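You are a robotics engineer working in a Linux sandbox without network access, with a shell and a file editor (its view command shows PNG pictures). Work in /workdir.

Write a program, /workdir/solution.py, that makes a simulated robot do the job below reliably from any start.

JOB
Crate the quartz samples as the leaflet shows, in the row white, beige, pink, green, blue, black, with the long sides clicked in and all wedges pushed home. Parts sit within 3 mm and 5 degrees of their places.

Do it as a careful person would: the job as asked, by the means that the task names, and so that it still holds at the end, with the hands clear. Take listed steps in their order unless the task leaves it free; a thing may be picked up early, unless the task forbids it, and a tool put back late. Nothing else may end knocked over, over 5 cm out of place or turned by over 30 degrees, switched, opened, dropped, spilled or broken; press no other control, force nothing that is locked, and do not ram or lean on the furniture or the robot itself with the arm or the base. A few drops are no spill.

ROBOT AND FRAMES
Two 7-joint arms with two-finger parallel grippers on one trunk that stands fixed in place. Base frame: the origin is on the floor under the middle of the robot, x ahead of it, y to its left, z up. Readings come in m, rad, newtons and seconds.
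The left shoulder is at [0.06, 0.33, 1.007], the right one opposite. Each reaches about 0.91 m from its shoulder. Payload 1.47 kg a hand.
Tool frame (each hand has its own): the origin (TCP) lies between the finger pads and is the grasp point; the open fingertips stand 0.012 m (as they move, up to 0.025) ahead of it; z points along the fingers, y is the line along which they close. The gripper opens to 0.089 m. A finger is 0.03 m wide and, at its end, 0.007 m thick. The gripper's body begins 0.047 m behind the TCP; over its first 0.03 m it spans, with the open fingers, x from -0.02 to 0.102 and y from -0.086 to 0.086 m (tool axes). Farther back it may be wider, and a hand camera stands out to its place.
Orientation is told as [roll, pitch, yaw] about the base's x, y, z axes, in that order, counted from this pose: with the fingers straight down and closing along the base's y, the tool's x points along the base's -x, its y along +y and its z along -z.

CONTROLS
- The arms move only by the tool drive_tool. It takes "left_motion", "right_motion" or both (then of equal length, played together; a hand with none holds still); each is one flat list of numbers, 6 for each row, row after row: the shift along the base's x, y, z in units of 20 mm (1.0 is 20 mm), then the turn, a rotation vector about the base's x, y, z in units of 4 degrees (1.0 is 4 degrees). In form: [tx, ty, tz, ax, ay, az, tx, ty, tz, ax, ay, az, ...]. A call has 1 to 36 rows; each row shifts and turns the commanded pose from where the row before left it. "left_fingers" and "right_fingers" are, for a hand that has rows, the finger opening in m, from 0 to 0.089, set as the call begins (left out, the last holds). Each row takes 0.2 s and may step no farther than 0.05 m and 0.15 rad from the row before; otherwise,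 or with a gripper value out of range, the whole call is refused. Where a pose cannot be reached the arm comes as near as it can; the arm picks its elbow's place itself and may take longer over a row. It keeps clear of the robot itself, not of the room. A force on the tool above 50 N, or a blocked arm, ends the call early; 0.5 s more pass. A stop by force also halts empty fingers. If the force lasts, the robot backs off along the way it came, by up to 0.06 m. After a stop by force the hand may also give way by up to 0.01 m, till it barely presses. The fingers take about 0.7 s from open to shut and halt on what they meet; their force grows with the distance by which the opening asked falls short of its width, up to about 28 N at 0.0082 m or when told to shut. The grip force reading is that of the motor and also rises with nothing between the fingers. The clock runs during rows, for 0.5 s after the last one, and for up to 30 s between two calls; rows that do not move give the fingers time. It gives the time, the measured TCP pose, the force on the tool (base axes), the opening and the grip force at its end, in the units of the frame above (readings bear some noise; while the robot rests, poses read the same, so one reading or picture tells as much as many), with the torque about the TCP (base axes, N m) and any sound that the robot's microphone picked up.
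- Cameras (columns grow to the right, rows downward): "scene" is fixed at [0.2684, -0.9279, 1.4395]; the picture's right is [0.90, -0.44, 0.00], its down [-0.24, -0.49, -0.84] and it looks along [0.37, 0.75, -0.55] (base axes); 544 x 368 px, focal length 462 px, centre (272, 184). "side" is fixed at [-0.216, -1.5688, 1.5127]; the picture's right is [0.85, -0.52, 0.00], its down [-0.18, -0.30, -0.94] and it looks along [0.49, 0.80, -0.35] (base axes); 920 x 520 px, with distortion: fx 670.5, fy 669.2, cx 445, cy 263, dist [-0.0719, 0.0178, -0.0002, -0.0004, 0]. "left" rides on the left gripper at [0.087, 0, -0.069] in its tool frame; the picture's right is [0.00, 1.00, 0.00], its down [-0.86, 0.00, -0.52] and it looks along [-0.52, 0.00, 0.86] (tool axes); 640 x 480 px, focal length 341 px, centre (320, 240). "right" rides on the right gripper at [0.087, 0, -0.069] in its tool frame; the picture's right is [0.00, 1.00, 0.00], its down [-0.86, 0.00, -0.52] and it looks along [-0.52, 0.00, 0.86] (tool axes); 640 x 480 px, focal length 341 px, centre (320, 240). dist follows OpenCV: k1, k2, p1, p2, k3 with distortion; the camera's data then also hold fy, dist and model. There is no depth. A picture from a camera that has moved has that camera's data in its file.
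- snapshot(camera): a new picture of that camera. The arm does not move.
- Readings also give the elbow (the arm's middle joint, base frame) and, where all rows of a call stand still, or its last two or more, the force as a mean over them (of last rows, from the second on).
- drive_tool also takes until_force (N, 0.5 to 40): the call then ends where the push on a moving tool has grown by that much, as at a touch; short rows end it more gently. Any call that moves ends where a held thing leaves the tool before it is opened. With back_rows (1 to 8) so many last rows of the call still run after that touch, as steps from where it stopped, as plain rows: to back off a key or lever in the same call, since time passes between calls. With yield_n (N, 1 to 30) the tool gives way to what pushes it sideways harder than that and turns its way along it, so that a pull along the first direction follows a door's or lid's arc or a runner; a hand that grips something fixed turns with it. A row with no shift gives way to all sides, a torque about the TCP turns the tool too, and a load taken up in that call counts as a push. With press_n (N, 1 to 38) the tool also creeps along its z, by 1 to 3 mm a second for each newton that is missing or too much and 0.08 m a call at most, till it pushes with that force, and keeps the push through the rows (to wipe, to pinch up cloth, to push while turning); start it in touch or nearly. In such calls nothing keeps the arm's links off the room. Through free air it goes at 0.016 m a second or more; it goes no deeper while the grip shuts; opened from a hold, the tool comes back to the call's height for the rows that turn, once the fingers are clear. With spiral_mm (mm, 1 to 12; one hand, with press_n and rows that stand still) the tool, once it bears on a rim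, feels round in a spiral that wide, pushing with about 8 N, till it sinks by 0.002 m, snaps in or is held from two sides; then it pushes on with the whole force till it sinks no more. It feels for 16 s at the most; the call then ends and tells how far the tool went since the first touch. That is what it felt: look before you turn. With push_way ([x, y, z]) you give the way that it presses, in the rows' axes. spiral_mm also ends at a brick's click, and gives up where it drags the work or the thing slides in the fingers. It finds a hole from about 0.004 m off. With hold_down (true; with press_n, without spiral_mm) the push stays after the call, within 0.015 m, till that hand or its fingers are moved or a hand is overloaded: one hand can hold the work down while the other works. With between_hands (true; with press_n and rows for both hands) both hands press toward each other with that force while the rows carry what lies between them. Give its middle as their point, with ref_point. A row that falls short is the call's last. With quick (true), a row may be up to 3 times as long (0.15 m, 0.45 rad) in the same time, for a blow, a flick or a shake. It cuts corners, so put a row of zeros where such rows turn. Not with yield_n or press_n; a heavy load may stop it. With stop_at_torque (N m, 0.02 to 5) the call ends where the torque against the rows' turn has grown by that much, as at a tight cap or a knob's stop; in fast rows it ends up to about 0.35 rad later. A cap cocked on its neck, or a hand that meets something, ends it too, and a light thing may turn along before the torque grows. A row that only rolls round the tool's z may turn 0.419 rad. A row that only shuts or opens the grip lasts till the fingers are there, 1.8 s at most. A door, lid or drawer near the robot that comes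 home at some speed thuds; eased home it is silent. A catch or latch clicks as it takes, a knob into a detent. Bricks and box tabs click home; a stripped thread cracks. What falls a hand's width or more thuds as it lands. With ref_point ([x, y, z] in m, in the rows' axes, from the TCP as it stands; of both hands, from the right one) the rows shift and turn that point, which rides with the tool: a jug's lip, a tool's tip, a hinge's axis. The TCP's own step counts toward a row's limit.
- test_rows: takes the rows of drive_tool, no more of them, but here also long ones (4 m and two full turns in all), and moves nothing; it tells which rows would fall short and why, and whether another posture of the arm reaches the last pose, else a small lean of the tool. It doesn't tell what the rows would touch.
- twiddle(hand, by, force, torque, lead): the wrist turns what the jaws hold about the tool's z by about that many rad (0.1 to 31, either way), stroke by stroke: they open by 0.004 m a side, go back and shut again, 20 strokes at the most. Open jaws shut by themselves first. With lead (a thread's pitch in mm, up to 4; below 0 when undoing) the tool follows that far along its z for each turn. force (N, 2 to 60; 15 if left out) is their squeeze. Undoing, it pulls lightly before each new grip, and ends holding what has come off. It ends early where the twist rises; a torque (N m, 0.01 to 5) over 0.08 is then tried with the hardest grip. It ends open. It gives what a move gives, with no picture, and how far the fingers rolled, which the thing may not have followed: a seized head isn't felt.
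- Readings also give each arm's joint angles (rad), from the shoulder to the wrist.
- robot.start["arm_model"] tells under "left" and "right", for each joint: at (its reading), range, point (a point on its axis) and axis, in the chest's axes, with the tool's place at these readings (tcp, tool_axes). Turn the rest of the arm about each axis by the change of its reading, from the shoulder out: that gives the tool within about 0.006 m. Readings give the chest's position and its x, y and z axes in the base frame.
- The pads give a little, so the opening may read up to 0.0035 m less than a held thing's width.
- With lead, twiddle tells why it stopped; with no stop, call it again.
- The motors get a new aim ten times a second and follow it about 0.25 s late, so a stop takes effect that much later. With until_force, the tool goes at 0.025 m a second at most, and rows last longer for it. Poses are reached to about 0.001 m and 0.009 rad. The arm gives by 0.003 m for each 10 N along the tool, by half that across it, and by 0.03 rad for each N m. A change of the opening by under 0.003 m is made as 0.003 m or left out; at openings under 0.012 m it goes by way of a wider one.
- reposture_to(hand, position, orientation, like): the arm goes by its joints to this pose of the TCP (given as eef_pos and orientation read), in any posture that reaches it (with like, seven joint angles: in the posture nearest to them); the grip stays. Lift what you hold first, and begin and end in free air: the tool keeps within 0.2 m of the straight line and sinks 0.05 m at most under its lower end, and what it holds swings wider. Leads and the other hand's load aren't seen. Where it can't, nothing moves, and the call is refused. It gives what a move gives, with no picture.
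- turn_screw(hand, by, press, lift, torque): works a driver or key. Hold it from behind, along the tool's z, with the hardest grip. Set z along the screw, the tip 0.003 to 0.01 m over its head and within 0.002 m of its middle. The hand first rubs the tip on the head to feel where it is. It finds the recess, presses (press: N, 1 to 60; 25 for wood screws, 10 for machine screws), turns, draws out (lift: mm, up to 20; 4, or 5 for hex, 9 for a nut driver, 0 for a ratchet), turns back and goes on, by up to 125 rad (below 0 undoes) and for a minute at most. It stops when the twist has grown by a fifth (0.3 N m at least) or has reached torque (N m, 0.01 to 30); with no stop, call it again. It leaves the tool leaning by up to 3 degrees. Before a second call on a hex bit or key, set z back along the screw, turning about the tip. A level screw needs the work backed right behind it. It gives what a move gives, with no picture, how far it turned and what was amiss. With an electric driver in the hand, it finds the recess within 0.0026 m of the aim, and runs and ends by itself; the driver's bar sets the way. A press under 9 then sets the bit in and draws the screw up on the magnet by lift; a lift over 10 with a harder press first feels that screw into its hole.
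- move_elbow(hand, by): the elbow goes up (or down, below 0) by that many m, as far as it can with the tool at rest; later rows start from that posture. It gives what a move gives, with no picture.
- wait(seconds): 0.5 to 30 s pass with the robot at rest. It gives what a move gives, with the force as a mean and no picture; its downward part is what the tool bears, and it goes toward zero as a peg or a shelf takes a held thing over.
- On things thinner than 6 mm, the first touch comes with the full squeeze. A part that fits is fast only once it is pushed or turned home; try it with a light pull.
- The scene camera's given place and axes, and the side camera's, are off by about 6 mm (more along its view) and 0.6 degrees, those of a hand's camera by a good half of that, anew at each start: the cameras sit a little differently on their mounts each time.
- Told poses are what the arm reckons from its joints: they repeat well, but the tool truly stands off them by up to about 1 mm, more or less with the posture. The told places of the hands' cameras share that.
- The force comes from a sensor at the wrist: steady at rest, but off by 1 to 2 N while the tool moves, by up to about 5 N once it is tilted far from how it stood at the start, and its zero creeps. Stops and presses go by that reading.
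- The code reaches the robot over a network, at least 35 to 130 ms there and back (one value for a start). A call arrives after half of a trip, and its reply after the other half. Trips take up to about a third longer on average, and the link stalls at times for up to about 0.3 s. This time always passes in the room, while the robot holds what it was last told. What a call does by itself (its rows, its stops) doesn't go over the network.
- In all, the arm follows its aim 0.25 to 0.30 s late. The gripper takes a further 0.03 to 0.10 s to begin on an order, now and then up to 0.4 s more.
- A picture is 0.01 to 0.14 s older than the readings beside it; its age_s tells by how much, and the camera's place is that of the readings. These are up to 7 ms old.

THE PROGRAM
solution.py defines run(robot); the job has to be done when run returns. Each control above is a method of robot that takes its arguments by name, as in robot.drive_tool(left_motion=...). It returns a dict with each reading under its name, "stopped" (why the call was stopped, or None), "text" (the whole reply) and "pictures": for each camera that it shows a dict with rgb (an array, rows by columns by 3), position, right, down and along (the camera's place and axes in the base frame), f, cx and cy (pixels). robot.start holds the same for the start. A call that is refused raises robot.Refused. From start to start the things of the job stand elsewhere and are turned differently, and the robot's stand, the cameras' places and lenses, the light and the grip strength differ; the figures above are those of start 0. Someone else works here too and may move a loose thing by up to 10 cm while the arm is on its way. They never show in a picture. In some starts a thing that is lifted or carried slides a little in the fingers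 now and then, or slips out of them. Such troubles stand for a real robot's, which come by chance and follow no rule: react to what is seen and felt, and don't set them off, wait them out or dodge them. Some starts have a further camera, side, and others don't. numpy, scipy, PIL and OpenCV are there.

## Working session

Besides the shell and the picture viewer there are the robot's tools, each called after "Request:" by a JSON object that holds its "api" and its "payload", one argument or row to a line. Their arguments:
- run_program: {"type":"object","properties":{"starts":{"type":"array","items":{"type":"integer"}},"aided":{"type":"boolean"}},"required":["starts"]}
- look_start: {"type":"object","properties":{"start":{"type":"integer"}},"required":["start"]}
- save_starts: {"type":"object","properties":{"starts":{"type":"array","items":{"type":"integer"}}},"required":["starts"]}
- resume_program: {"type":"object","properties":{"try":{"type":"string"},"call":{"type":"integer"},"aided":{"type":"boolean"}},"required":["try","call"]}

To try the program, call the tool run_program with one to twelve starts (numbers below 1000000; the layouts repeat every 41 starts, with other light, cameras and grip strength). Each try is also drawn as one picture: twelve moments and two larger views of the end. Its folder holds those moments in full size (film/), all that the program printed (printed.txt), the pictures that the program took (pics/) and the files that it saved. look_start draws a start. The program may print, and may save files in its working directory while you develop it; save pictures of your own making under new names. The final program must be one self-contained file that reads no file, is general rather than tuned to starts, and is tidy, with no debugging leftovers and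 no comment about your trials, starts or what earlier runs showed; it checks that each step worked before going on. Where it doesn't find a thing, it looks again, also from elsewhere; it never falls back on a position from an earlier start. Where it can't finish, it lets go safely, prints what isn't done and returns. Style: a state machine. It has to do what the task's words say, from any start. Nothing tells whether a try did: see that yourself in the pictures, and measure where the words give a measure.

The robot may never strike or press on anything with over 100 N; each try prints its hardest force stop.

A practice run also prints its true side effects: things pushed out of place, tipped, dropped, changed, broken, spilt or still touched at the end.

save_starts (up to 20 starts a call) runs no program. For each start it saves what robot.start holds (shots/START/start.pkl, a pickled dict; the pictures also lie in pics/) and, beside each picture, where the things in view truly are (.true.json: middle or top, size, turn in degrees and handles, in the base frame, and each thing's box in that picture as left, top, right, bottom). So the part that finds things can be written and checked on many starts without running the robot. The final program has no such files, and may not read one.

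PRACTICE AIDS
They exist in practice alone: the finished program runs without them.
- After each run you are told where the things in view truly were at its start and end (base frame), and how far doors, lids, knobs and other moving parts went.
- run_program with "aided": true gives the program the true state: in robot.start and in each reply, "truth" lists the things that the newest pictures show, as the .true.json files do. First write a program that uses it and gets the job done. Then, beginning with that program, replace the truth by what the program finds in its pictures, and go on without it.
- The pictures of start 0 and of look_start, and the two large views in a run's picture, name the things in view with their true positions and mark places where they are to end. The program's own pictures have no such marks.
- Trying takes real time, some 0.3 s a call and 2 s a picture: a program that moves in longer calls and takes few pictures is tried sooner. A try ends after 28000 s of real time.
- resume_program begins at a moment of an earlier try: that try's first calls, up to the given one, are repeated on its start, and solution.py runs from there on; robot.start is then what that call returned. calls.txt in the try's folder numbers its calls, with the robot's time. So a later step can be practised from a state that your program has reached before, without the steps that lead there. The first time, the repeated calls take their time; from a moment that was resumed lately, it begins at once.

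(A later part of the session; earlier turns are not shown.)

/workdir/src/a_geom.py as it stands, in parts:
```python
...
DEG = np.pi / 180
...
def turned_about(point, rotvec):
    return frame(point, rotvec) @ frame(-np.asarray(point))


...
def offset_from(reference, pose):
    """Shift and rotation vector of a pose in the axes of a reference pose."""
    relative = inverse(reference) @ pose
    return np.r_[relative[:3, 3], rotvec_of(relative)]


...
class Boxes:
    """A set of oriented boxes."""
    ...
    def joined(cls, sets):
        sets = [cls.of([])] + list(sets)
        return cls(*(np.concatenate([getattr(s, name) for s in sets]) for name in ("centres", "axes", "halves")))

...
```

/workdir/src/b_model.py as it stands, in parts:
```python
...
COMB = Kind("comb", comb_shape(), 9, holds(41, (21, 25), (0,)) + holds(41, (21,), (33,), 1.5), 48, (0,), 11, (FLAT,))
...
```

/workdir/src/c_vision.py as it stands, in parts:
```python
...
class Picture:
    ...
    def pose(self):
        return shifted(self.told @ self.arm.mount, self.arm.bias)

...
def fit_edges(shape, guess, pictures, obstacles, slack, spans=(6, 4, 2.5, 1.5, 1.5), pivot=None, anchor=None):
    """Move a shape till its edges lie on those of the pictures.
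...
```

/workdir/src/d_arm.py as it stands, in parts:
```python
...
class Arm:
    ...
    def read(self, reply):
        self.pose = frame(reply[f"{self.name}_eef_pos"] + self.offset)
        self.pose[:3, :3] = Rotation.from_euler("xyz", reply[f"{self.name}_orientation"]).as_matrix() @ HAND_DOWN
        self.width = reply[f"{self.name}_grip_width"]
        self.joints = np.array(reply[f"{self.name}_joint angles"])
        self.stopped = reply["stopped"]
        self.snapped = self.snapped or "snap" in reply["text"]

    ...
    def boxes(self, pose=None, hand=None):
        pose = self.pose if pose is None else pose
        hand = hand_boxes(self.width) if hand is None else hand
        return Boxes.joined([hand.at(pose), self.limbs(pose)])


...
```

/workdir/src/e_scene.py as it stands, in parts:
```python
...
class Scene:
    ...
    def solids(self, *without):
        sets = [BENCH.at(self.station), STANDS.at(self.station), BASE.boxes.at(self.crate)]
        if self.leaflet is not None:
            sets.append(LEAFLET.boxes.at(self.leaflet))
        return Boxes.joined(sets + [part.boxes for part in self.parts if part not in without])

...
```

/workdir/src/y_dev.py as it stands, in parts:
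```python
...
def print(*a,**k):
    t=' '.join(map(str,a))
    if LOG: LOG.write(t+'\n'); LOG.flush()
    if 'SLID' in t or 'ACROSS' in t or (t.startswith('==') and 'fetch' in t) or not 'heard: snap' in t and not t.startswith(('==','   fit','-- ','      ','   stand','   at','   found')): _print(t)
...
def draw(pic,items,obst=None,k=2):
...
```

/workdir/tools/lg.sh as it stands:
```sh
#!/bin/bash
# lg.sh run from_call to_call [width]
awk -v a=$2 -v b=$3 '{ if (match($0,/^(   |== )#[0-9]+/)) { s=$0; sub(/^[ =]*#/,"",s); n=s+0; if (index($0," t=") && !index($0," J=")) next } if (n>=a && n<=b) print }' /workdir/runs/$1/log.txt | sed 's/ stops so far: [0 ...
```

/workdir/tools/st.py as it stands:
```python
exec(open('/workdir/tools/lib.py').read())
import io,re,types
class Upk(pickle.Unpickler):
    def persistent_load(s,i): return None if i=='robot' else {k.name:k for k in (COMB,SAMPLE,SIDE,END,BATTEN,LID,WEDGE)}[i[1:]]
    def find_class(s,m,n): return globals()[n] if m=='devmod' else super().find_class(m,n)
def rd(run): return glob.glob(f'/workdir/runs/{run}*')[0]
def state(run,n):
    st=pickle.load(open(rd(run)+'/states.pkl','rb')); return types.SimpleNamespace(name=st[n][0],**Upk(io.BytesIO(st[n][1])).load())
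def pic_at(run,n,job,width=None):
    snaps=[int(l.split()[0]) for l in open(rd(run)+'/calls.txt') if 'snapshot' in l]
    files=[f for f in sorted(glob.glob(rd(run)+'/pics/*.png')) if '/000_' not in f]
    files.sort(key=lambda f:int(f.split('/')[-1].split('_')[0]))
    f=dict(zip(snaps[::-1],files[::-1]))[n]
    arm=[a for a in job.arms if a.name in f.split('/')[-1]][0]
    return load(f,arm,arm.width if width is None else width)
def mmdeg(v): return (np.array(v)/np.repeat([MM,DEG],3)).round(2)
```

```bash
cd /workdir && tools/lg.sh 022_start12 64 120 125 | grep -v "^   at\|^peck" | head -64
```

```text
   #64 t=147 r4  [494.8 -30.  819.6] F=[0.2, -0.1, -0.3] w=8.8  T=[0.02, 0.01, 0.0] J=[ 14  24  22 113 -12  46 -47]
-- carry 64
   #65 t=150 r12  [650.4 -29.9 836.2] F=[-1.1, -0.1, 4.1] w=9.6  T=[0.02, 0.1, 0.0] J=[ 15  47  18  72 -15  63 -56]
   fit crate [ 0.2 -0.2 -0.  -0.   0.  -0.2] share 0.96 n 113 doubt [0.1 0.1 0.1 0.  0.  0.1] crate-station [ 0.2 -0.2 -0.  -
   fit hand 1 0.07 135 slid 0.35 155 [ -0.8   0.1 -15.5  -0.5] 
   #67 t=158 l36  [424.5  -3.4 942.9] F=[0.2, 0.0, -0.1] w=30.4  T=[-0.02, -0.01, 0.02] J=[-31 -40  76 149 -37  -1 -81]
   #68 t=159 l1  [424.4  -3.3 942.8] F=[0.4, 0.1, -0.3] w=30.4  T=[-0.03, -0.01, 0.0] J=[-31 -40  76 149 -37  -1 -81]
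   #69 t=160 l2 fingers=0.089 [424.3  -3.2 942.9] F=[0.2, -0.2, -0.3] w=88.8  T=[-0.01, -0.02, 0.04] J=[-31 -40  76 149 -37  
   #71 t=162.2 move_elbow pos=[423.9  -3.  943.4] left J=[-12 -15  60 142 -84  22 -49] None
   #72 t=170 l36  [ 513.7  372.3 1232.8] F=[0.2, -0.2, -0.2] w=88.8  T=[0.01, 0.01, 0.03] J=[-12 -24   6 109  -3  64  17]
   #73 t=173 l10  [ 551.8  559.9 1070. ] F=[0.0, 0.1, -0.1] w=88.8  T=[-0.03, -0.01, 0.01] J=[-19  11  -8  88   3  79  -4]
   fit crate across [-0.4 -0.1 -0.3  0.   0.   0.1] share 0.60 n 185 doubt [0.4 0.2 0.2 0.  0.  0.2] crate-station [-0.3 -0.2
   fit hand 2 0.2 497 slid 0.51 539 [ -0.8   0.1 -15.5   0.2] ACROSS
   SLID 73 far comb
   fit part [ -1.    0.1 -15.5   0.    0.2   0. ] share 0.51 n 539 doubt [0.1 0.1 0.1 0.1 0.1 0.1]
-- lower 73
   #74 t=175 r3 force=6 [650.4 -31.  843.1] F=[0.2, 0.1, -0.6] w=9.6  T=[0.0, 0.02, 0.0] J=[ 15  47  18  72 -15  64 -56]
   #75 t=176 r2  [651.7 -30.  838.5] F=[0.0, 0.1, -0.6] w=9.6  T=[-0.01, -0.01, 0.0] J=[ 15  48  18  70 -14  64 -56]
   #76 t=177 r6 force=6 [650.9 -29.8 836.5] F=[0.3, -0.3, 0.0] w=9.6 row 4 : FORCE T=[0.05, 0.01, 0.01] J=[ 15  47  18  72 -1
   fit crate [0.  0.1 0.1 0.  0.  0. ] share 0.96 n 115 doubt [0.1 0.1 0.1 0.  0.  0.1] crate-station [ 0.2 -0.1  0.1 -0.1]
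   fit hand 1 0.35 158 slid 0.36 160 [-0.3 -0.1 -1.  -0.2] 
   #78 t=186 l36  [439.2  50.8 945.6] F=[0.0, -0.4, -0.3] w=88.8  T=[0.01, -0.03, 0.06] J=[-26 -33  64 155 -32  -2 -78]
   #79 t=188 l6  [423.4  -4.1 927.7] F=[0.4, -0.2, -0.3] w=88.8  T=[-0.01, -0.01, 0.03] J=[-34 -43  80 149 -36  -3 -79]
   #81 t=190.2 move_elbow pos=[423.6  -4.1 927.3] left J=[  6  -7  45 142 -92  30 -43] None
   #82 t=198 l36  [ 531.2  471.1 1060.7] F=[0.2, -0.1, -0.2] w=88.8  T=[-0.01, 0.02, 0.02] J=[  6  -7 -22 111   1  64 -19]
   #83 t=200 l7  [ 550.9  559.4 1069.6] F=[0.0, 0.2, -0.1] w=88.8  T=[-0.05, -0.01, 0.01] J=[ -1  12 -28  88   7  80  -7]
   fit crate across [-0.3 -0.3 -0.3  0.   0.   0. ] share 0.80 n 140 doubt [0.5 0.2 0.2 0.  0.  0.2] crate-station [-0.1 -0.4
   fit hand 2 0.48 535 slid 0.48 539 [ 0.1  0.  -0.3  0. ] ACROSS
      kept 83 far comb
   fit part [ 0.1  0.1 -0.2  0.  -0.   0. ] share 0.48 n 535 doubt [0.1 0.1 0.1 0.1 0.1 0.1]
   #84 t=202 r3  [650.1 -30.  839.3] F=[0.1, 0.6, -0.4] w=9.6  T=[-0.03, 0.01, -0.01] J=[ 15  47  18  72 -15  63 -56]
   #85 t=204 r6 force=6 [650.5 -29.7 836.6] F=[-0.2, 0.0, 0.4] w=9.6 row 4 : FORCE T=[-0.02, 0.0, -0.01] J=[ 15  47  18  72 -
   #86 t=205 r3  [651.4 -30.2 839.7] F=[0.0, -0.1, -0.3] w=9.6  T=[0.04, -0.01, 0.0] J=[ 15  47  18  71 -15  64 -56]
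   #87 t=206 r6 force=6 [652.5 -29.4 836.6] F=[0.5, 0.2, 0.3] w=9.6 row 5 : FORCE T=[0.06, -0.03, -0.02] J=[ 15  48  18  71 -
   #88 t=207 r3  [650.3 -29.5 839.6] F=[0.3, 0.1, -0.4] w=9.2  T=[0.0, 0.05, 0.0] J=[ 15  47  18  72 -14  63 -56]
   #89 t=209 r6 force=6 [651.8 -28.3 836.7] F=[0.4, 0.1, 0.0] w=9.2 row 5 : FORCE T=[0.0, -0.01, 0.0] J=[ 16  48  18  71 -15 
   #90 t=210 r3  [650.8 -31.5 839.3] F=[0.1, -0.2, -0.5] w=9.2  T=[0.05, 0.01, -0.01] J=[ 15  47  18  71 -14  64 -56]
   #91 t=211 r6 force=6 [651.5 -30.8 836.7] F=[0.1, -0.1, 0.0] w=9.2 row 4 : FORCE T=[0.02, 0.03, 0.0] J=[ 15  47  18  71 -15
   #92 t=213 r3  [649.6 -29.4 839.8] F=[0.4, -0.2, 0.0] w=9.2  T=[0.03, 0.05, -0.01] J=[ 15  47  18  72 -14  63 -55]
   #93 t=214 r6 force=6 [650.8 -28.6 836.8] F=[0.2, 0.1, 0.0] w=9.2 row 4 : FORCE T=[0.01, 0.0, 0.0] J=[ 15  47  18  71 -15  
   #94 t=215 r3  [650.9 -31.  839.1] F=[0.1, -0.1, -0.4] w=9.2  T=[0.02, 0.0, 0.01] J=[ 15  47  18  72 -14  63 -56]
   #95 t=217 r6 force=6 [653.2 -30.4 836.2] F=[0.4, -0.1, 0.3] w=9.2 row 5 : FORCE T=[0.0, -0.03, -0.01] J=[ 15  48  18  71 -
   fit crate [ 0.2 -0.  -0.2 -0.   0.  -0. ] share 0.90 n 118 doubt [0.1 0.1 0.1 0.  0.  0.1] crate-station [ 0.3 -0.1 -0.1 -
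   fit hand 1 0.36 149 slid 0.4 149 [-0.2 -0.2 -0.8 -0.1] 
   #97 t=226 l36  [460.1  60.8 955.7] F=[0.4, -0.1, -0.1] w=88.8  T=[-0.02, 0.02, 0.03] J=[-12 -19  47 145 -91  14 -54]
   #98 t=227 l6  [491.9  -8.1 907.6] F=[0.3, -0.1, 0.0] w=88.8  T=[-0.02, 0.02, 0.03] J=[ -10   10   56  133 -105   37  -43]
   #100 t=228.3 move_elbow pos=[491.9  -8.1 907.7] left J=[ -10   10   56  133 -105   37  -43] None
   #101 t=236 l36  [ 525.4  446.3 1057.5] F=[0.1, 0.2, -0.7] w=88.8  T=[-0.06, -0.02, 0.01] J=[  6 -12 -20 118   1  59 -36]
   #102 t=239 l10  [ 552.3  559.  1071.1] F=[0.1, 0.1, -0.3] w=88.8  T=[-0.04, 0.0, 0.01] J=[ -2  12 -27  87   6  79  -6]
   fit crate across [-0.2  0.5  0.1 -0.   0.   0.2] share 0.79 n 137 doubt [0.3 0.2 0.2 0.  0.  0.1] crate-station [ 0.2  0.4
   fit hand 2 0.44 521 slid 0.45 515 [-0.1 -0.2 -0.5 -0. ] ACROSS
      kept 102 far comb
   fit part [-0.1  0.  -0.2  0.   0.  -0.1] share 0.44 n 521 doubt [0.1 0.1 0.1 0.1 0.1 0.1]
   #103 t=241 r3  [650.9 -29.8 839.1] F=[0.2, 0.1, -0.2] w=9.2  T=[-0.01, 0.03, -0.01] J=[ 15  47  18  71 -14  64 -56]
   #104 t=242 r6 force=6 [652.9 -28.4 836.3] F=[-0.1, 0.0, 0.3] w=9.2 row 5 : FORCE T=[-0.02, -0.01, 0.01] J=[ 15  48  18  70
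   #105 t=244 r3  [649.7 -30.9 838.9] F=[0.0, -0.1, -0.4] w=9.2  T=[0.02, 0.0, 0.0] J=[ 15  47  18  72 -15  63 -56]
   #106 t=245 r6 force=6 [651.1 -30.5 836.4] F=[0.4, -0.1, 0.3] w=9.2 row 4 : FORCE T=[0.01, -0.01, 0.0] J=[ 15  47  18  72 -
Trouble in lower: the comb doesn't go in
   ^ 106
-- recover 106
   #107 t=246 r2  [650.4 -30.6 849.6] F=[0.2, 0.0, -0.4] w=9.2  T=[0.01, 0.02, -0.01] J=[ 15  46  18  71 -14  65 -56]
-- put_back 107
   fit crate [-0.3 -0.2  0.5 -0.   0.   0. ] share 0.96 n 119 doubt [0.1 0.1 0.1 0.  0.  0.1] crate-station [ 0.1 -0.4  0.4 -
   fit hand 1 0.4 152 slid 0.41 152 [-0.2 -0.1  0.1 -0.1] 
```

```bash
cd /workdir && tools/lg.sh 022_start0 100 124 125 | grep -v "^   at\|^peck" | head -50; cat > tools/t15.py <<'E'
exec(open('/workdir/tools/st.py').read())
j=state('022_start12',73); pl=j.plan; arm=pl.arm; part=pl.part
pics=[pic_at('022_start12',70,j,0.089),pic_at('022_start12',66,j)]
pics[0].blinds=Boxes.joined([pics[0].blinds,arm.boxes()])
piv=arm.grasp[:3,3]; sol=j.scene.solids(part)
for roll in (0,-3,3,-6,6):
    g=part.pose@turned_about(np.array([0,0,0.039]),(roll*DEG,0,0))
    f=fit_edges(COMB.shape,g,pics,sol,(2,1,3,3,3,1),(8,5,3,2,1.5,1.5),piv)
    print(roll,round(f.share,2),f.count,mmdeg(offset_from(part.pose,f.pose)),mmdeg(f.doubt))
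cv2.imwrite('/tmp/a.png',np.hstack([draw(p,[(COMB.shape,part.pose)],sol,1) for p in pics]))
E
python3 tools/t15.py
```

```text
   #100 t=247 r6 force=4 [500.1 -30.  792.3] F=[-0.2, 0.1, 0.1] w=32.8  T=[-0.01, -0.03, 0.0] J=[ 41  26  -7 114   5  41 -58]
   #101 t=248 r3 fingers=0.0 [499.9 -30.2 792.2] F=[-0.2, 0.1, 0.2] w=9.4  T=[-0.04, -0.04, 0.0] J=[ 41  26  -7 114   5  41 -
   #102 t=250 r4  [500.6 -30.3 820.9] F=[-0.1, 0.0, -0.5] w=9.4  T=[0.0, -0.01, 0.0] J=[ 41  23  -7 113   4  45 -58]
-- carry 102
   #103 t=253 r11  [648.6 -30.6 834.7] F=[-0.1, 0.0, -0.5] w=9.4  T=[0.0, -0.01, 0.0] J=[ 31  46  -6  73   5  62 -66]
   fit crate [ 0.3  0.4  0.3 -0.   0.  -0. ] share 0.62 n 345 doubt [0.1 0.1 0.1 0.  0.  0.1] crate-station [0.3 0.3 0.3 0.1]
   fit hand 1 0.22 121 slid 0.65 123 [ 0.9  0.2 -7.6  0.6] 
   #105 t=261 l36  [409.5 -19.2 951.4] F=[0.5, 0.6, 0.5] w=41.0  T=[-0.02, 0.14, -0.15] J=[-21 -27  70 143 -66  14 -60]
   #106 t=263 l5  [421.8  -5.7 941. ] F=[0.5, -0.2, 0.5] w=41.0  T=[0.04, 0.13, -0.04] J=[-28 -29  72 144 -71   9 -55]
   #107 t=264 l2 fingers=0.089 [421.9  -5.5 941. ] F=[0.5, -0.1, 0.7] w=88.9  T=[0.03, 0.15, -0.07] J=[-28 -29  72 144 -71   
   #109 t=265.6 move_elbow pos=[422.   -5.6 941.2] left J=[-15 -16  63 142 -83  20 -48] None
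   #110 t=274 l36  [ 537.4  502.3 1057.7] F=[0.3, 0.1, -0.8] w=88.9  T=[-0.01, 0.03, -0.01] J=[  1  -1 -22 105   4  69 -20]
   #111 t=275 l6  [ 549.5  560.5 1070.3] F=[0.3, 0.0, -0.8] w=88.9  T=[0.0, 0.04, 0.0] J=[ -3  11 -26  88   6  79  -7]
   fit crate across [-0.4  0.1  0.1  0.  -0.  -0.1] share 0.59 n 226 doubt [0.6 0.2 0.2 0.  0.  0.2] crate-station [-0.2  0.3
   fit hand 2 0.23 484 slid 0.54 496 [ 0.8  0.1 -7.5  0.5] ACROSS
   SLID 111 near comb
   fit part [ 0.4  0.1 -7.5  0.   0.5  0.1] share 0.54 n 496 doubt [0.1 0.1 0.1 0.1 0.1 0.1]
-- lower 111
   #112 t=277 r2 force=6 [650.2 -29.9 839.3] F=[-0.4, 0.2, -0.2] w=9.4  T=[-0.02, -0.06, 0.0] J=[ 31  46  -6  72   5  63 -66]
   #113 t=278 r2  [648.8 -31.6 831.8] F=[-0.4, 0.1, -0.2] w=9.4  T=[0.0, -0.05, 0.01] J=[ 31  46  -6  73   5  61 -66]
   #114 t=280 r6 force=6 [649.4 -30.  828.6] F=[-0.4, 0.1, -0.4] w=9.4 row 5 : FORCE T=[-0.02, -0.05, 0.0] J=[ 32  47  -8  72
   fit crate [-0.4 -0.1 -0.1  0.   0.  -0.1] share 0.62 n 322 doubt [0.1 0.1 0.1 0.  0.  0.1] crate-station [-0.2  0.1  0.1 -
   fit hand 1 0.64 127 slid 0.65 122 [-0.2  0.1  0.  -0. ] 
   #116 t=288 l36  [427.   28.7 941.5] F=[0.5, -0.2, 0.4] w=88.9  T=[0.03, 0.15, -0.07] J=[ -1 -15  48 145 -80  27 -44]
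   #117 t=291 l9  [488.4  -9.  906.3] F=[0.5, 0.0, 0.5] w=88.9  T=[0.02, 0.13, -0.08] J=[  -4    9   50  133 -105   36  -42]
   #119 t=291.8 move_elbow pos=[488.3  -9.  906.4] left J=[  -4    9   50  133 -105   36  -42] None
   #120 t=298 l36  [ 381.9  166.3 1052.4] F=[0.2, 0.1, 0.0] w=88.9 row 24 (right): the held thing left the tool T=[-0.01, 0.0
Trouble in lower: stopped on the way: stopped in row 24 (right hand): the held thing left the tool; the commanded pose is now
   ^ 120
-- recover 120
   #121 t=299 r2  [650.  -30.4 844.7] F=[-0.1, 0.0, -0.1] w=0.0  T=[0.02, -0.02, 0.0] J=[ 32  45  -8  72   6  63 -66]
-- put_back 121
Trouble in put_back: the comb has left the fingers
   ^ 121
-- recover 121
   #122 t=300 r4  [650.  -30.3 884.5] F=[-0.4, 0.0, -0.2] w=0.0  T=[0.02, -0.06, 0.0] J=[ 32  43  -8  68   5  69 -66]
-- search 122
   #123 t=307 l30  [ 549.7  561.9 1070.7] F=[0.1, 0.1, -0.6] w=88.9  T=[0.0, 0.01, 0.0] J=[ -9  11 -19  87   5  80  -6]
   #124 t=310 r11  [ 579.3  -34.7 1004.1] F=[0.2, 0.4, -0.1] w=0.0  T=[-0.04, 0.03, -0.01] J=[  30   14    0   96   -1   57 -
0 0.62 489 [-0.11 10.42  0.8  13.63  0.13 -0.54] [0.07 0.41 0.1  0.42 0.08 0.16]
-3 0.47 494 [-0.11  2.95  0.39  1.98  0.18 -0.91] [0.09 0.59 0.13 1.11 0.11 0.2 ]
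3 0.5 529 [ 0.09 -0.01 -0.53  1.03 -0.15 -0.06] [0.09 0.26 0.12 0.43 0.1  0.11]
-6 0.45 510 [-0.04 -3.12 -0.85 -3.81 -0.19 -0.27] [0.1  0.44 0.16 1.13 0.11 0.1 ]
6 0.6 491 [-0.03  9.17  0.64 12.21  0.15 -0.74] [0.07 0.27 0.11 0.36 0.09 0.14]
```

View /tmp/a.png

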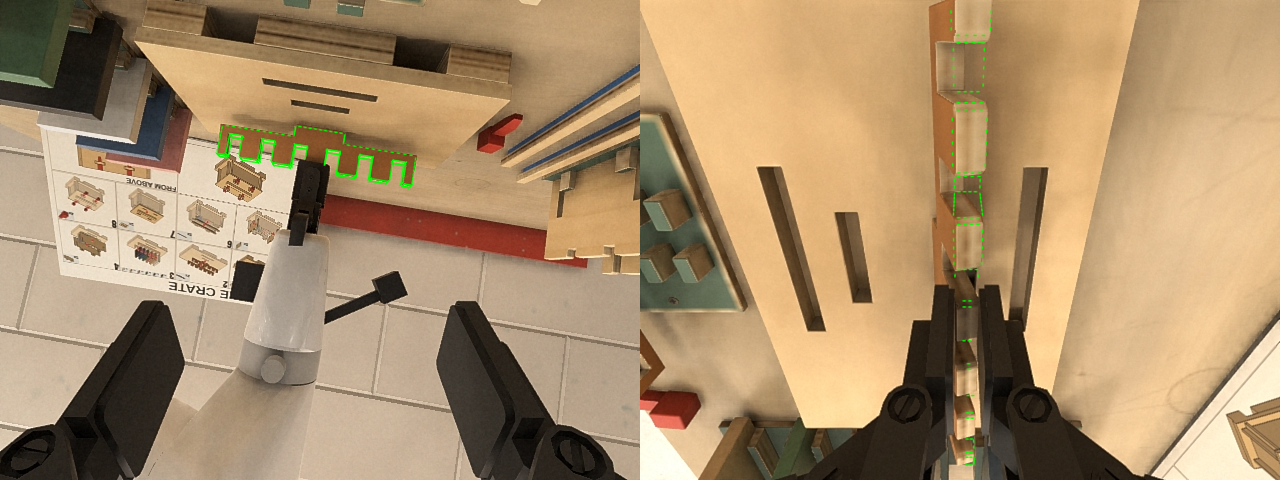

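```bash
cd /workdir && tools/lg.sh 022_start38 204 242 110 | grep -v "^   at\|^peck\|fingers=0.089" | head -60; grep "stand long" runs/022_start38/log.txt | tr '\n' ';'; ls runs/022_start38/ov_2[23]*
```

```text
   #204 t=431 r29  [ 634.3 -125.2 1016. ] F=[0.4, 0.0, -0.5] w=88.8  T=[-0.01, 0.04, -0.01] J=[  23   17   -5 
   fit crate [-0.2 -0.4  0.  -0.  -0.   0.2] share 0.68 n 439 doubt [0.1 0.1 0.3 0.  0.  0.1] crate-station [-
   fit part [-2.  -0.7 -0.2 -0.7  0.1  0.3] share 0.73 n 117 doubt [0.3 0.2 0.5 0.3 0.5 0.2]
-- choose 205
== #205 far long side: left tilt40 lean0 tw0 x-8 z127 open33 cost5.1
   #206 t=438 r30  [ 551.4 -559.6 1070.4] F=[0.2, 0.1, -0.3] w=88.8  T=[-0.01, 0.02, -0.01] J=[  2  12 -32  87
   #207 t=443 l21 fingers=0.033 [602.9 325.  918.9] F=[-0.5, 0.0, -0.1] w=32.8  T=[0.0, -0.06, -0.01] J=[ -1  
   fit part [ 0.4  0.1  0.3 -0.  -0.   0. ] share 0.73 n 170 doubt [0.1 0.2 0.2 0.2 0.  0.1]
-- grip 208
   #209 t=445 l4  [622.7 325.5 896.3] F=[-0.7, 0.0, -0.2] w=32.8  T=[0.02, -0.08, 0.0] J=[  5  10  -7 138 -18 
   #210 t=447 l7 force=4 [642.6 325.  873.2] F=[-0.4, 0.1, 0.3] w=32.8  T=[0.01, -0.1, -0.02] J=[  4  16  -7 1
   #211 t=449 l3 fingers=0.0 [642.4 325.3 873. ] F=[-1.2, 0.3, -0.2] w=9.2  T=[0.03, -0.08, 0.0] J=[  4  16  -
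   #212 t=450 l4  [642.6 325.9 901.6] F=[-0.5, -0.2, -1.9] w=9.2  T=[0.03, -0.09, 0.0] J=[ -2  12  -1 134 -18 
-- carry 212
   #213 t=459 l36  [732.  -23.2 920.7] F=[-1.4, 0.2, -0.7] w=8.8  T=[0.05, -0.14, 0.12] J=[-148  -60  146   49
   #214 t=460 l3  [727.9 -22.6 914.4] F=[-1.6, 0.7, -1.1] w=8.8  T=[-0.01, -0.18, 0.14] J=[-148  -60  146   49
   fit crate [ 0.7  0.3  0.  -0.   0.  -0.2] share 0.66 n 180 doubt [0.2 0.1 0.3 0.  0.  0.1] crate-station [ 
   fit hand 1 0.63 84 slid 0.7 81 [ 1.6 -0.2 -5.3 -1.4] 
   #216 t=461.8 move_elbow pos=[ 551.1 -559.7 1070.5] right J=[  2  12 -32  87   8  80  -8] None
   #217 t=469 r31  [567.5 -29.5 974.1] F=[1.7, -0.2, -1.2] w=88.8  T=[0.0, 0.02, 0.0] J=[ 26   5   9 124 -87  
   #219 t=476 r31  [ 550.7 -558.4 1072.9] F=[0.1, 0.3, -0.5] w=88.8  T=[-0.05, 0.01, -0.01] J=[  2  12 -31  87
   fit crate across [-0.1 -0.4  0.1 -0.  -0.  -0.1] share 0.73 n 198 doubt [0.2 0.1 0.2 0.  0.  0.1] crate-sta
   fit hand 2 0.64 403 slid 0.66 403 [-0.5 -0.  -0.4 -0. ] ACROSS
      kept 219 far long side
   fit part [-0.4 -0.  -0.2  0.  -0.   0.1] share 0.64 n 403 doubt [0.1 0.1 0.1 0.1 0.1 0.1]
-- lower 219
   #220 t=477 l1 force=6 [729.2 -22.5 912.4] F=[-1.6, 0.0, -1.1] w=8.8  T=[0.06, -0.17, 0.14] J=[-148  -60  14
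   #221 t=478 l2  [729.4 -22.2 905.2] F=[-1.7, 0.4, -0.8] w=8.8  T=[0.05, -0.19, 0.17] J=[-148  -61  146   50 
   #222 t=480 l6 force=6 [728.7 -22.4 893.6] F=[-1.6, 0.7, 0.7] w=8.8 row 6 : FORCE T=[-0.09, -0.2, 0.12] J=[-
-- click_in 222
   #223 t=482 l6 n=16 n=2 way=[ 0  0 -1] [728.6 -22.  892.3] F=[-3.3, 1.9, 13.6] w=9.2 heard: snap T=[0.11, 0.
   #224 t=484 l4 n=2 n=2 way=[ 0  0 -1] [728.6 -22.  892.3] F=[1.3, -0.9, 1.4] w=8.8  T=[-0.06, -0.27, 0.13] J
-- release 224
   #225 t=485 l3 fingers=0.015 [727.7 -21.6 891.2] F=[-1.6, 0.3, 0.2] w=15.2  T=[0.01, -0.18, 0.15] J=[-147  -
   #226 t=487 l7  [727.5  16.3 936.9] F=[-1.4, 0.1, 0.6] w=15.2  T=[0.05, -0.16, 0.13] J=[-149  -56  143   53 
-- check 226
   fit crate [-0.2 -0.1  0.2 -0.  -0.  -0.1] share 0.58 n 343 doubt [0.1 0.1 0.2 0.  0.  0. ] crate-station [ 
   fit part [ 0.2  0.5 -0.   0.2 -0.1 -0. ] share 0.69 n 165 doubt [0.2 0.2 0.4 0.2 0.2 0.1]
-- choose 227
== #227 near long side: left tilt16 lean0 tw0 x6 z127 open33 cost0.7
   #228 t=488.6 move_elbow pos=[727.8  15.8 938. ] left J=[-153  -54  153   53   63   77  -94] None
   #229 t=495 l28  [ 550.2  562.4 1069.1] F=[0.2, 0.1, 0.0] w=15.2  T=[0.0, 0.04, 0.0] J=[-146  -32   97   86 
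   #230 t=498.2 reposture_to pos=[ 550.   561.5 1069.5] left J=[-21  10  -6  88   2  79  -4] None
   #231 t=501 l10  [639.1 370.  930.7] F=[0.0, 0.0, -0.3] w=15.2  T=[0.02, -0.01, 0.0] J=[ -9  13   5 112   1 
   #232 t=502 l2 fingers=0.033 [639.  370.1 930.8] F=[-0.1, -0.1, -0.3] w=33.2  T=[0.02, -0.01, 0.0] J=[ -9  1
   fit part [-1.4 -1.1 -0.1  0.2  0.  -0.8] share 0.21 n 188 doubt [0.4 0.3 0.7 0.3 0.  0.1]
Trouble in approach: the long side isn't seen where it was
   ^ 233
-- recover 233
-- search 233
   #234 t=507 l21  [649.8 243.8 980.8] F=[1.0, -0.2, -0.5] w=33.2  T=[0.07, 0.15, 0.06] J=[  5  32  16  73 -28
   #237 t=514 l22  [570.7 365.6 939.3] F=[-0.3, -0.2, -0.3] w=88.8  T=[0.05, -0.05, 0.01] J=[ -7  -4   3 135  
   #239 t=520 l27  [617.8 485.5 983.4] F=[-0.9, 0.1, 0.1] w=88.8  T=[-0.01, -0.12, 0.04] J=[-15  27 -12  79  2
   fit crate [-0.   0.1  0.2 -0.  -0.   0.1] share 0.60 n 301 doubt [0.3 0.8 0.4 0.  0.  0.2] crate-station [ 
   stand long side 0.09 897
   stand long side 0.26 957
-- choose 240
-- search 240
   #241 t=530 l29  [ 520.5  161.1 1058.5] F=[-0.5, -0.2, -0.1] w=88.8  T=[0.04, -0.07, 0.01] J=[  8 -16  11 12
   stand long side 0.56 2015;   stand long side 0.61 1207;   stand long side 0.09 897;   stand long side 0.26 957;   stand long side 0.09 1056;   stand long side 0.32 1070;   stand long side 0.08 2135;   stand long side 0.3 2229;   stand long side 0.08 3142;   stand long side 0.3 3090;runs/022_start38/ov_227.jpg
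runs/022_start38/ov_233.jpg
```

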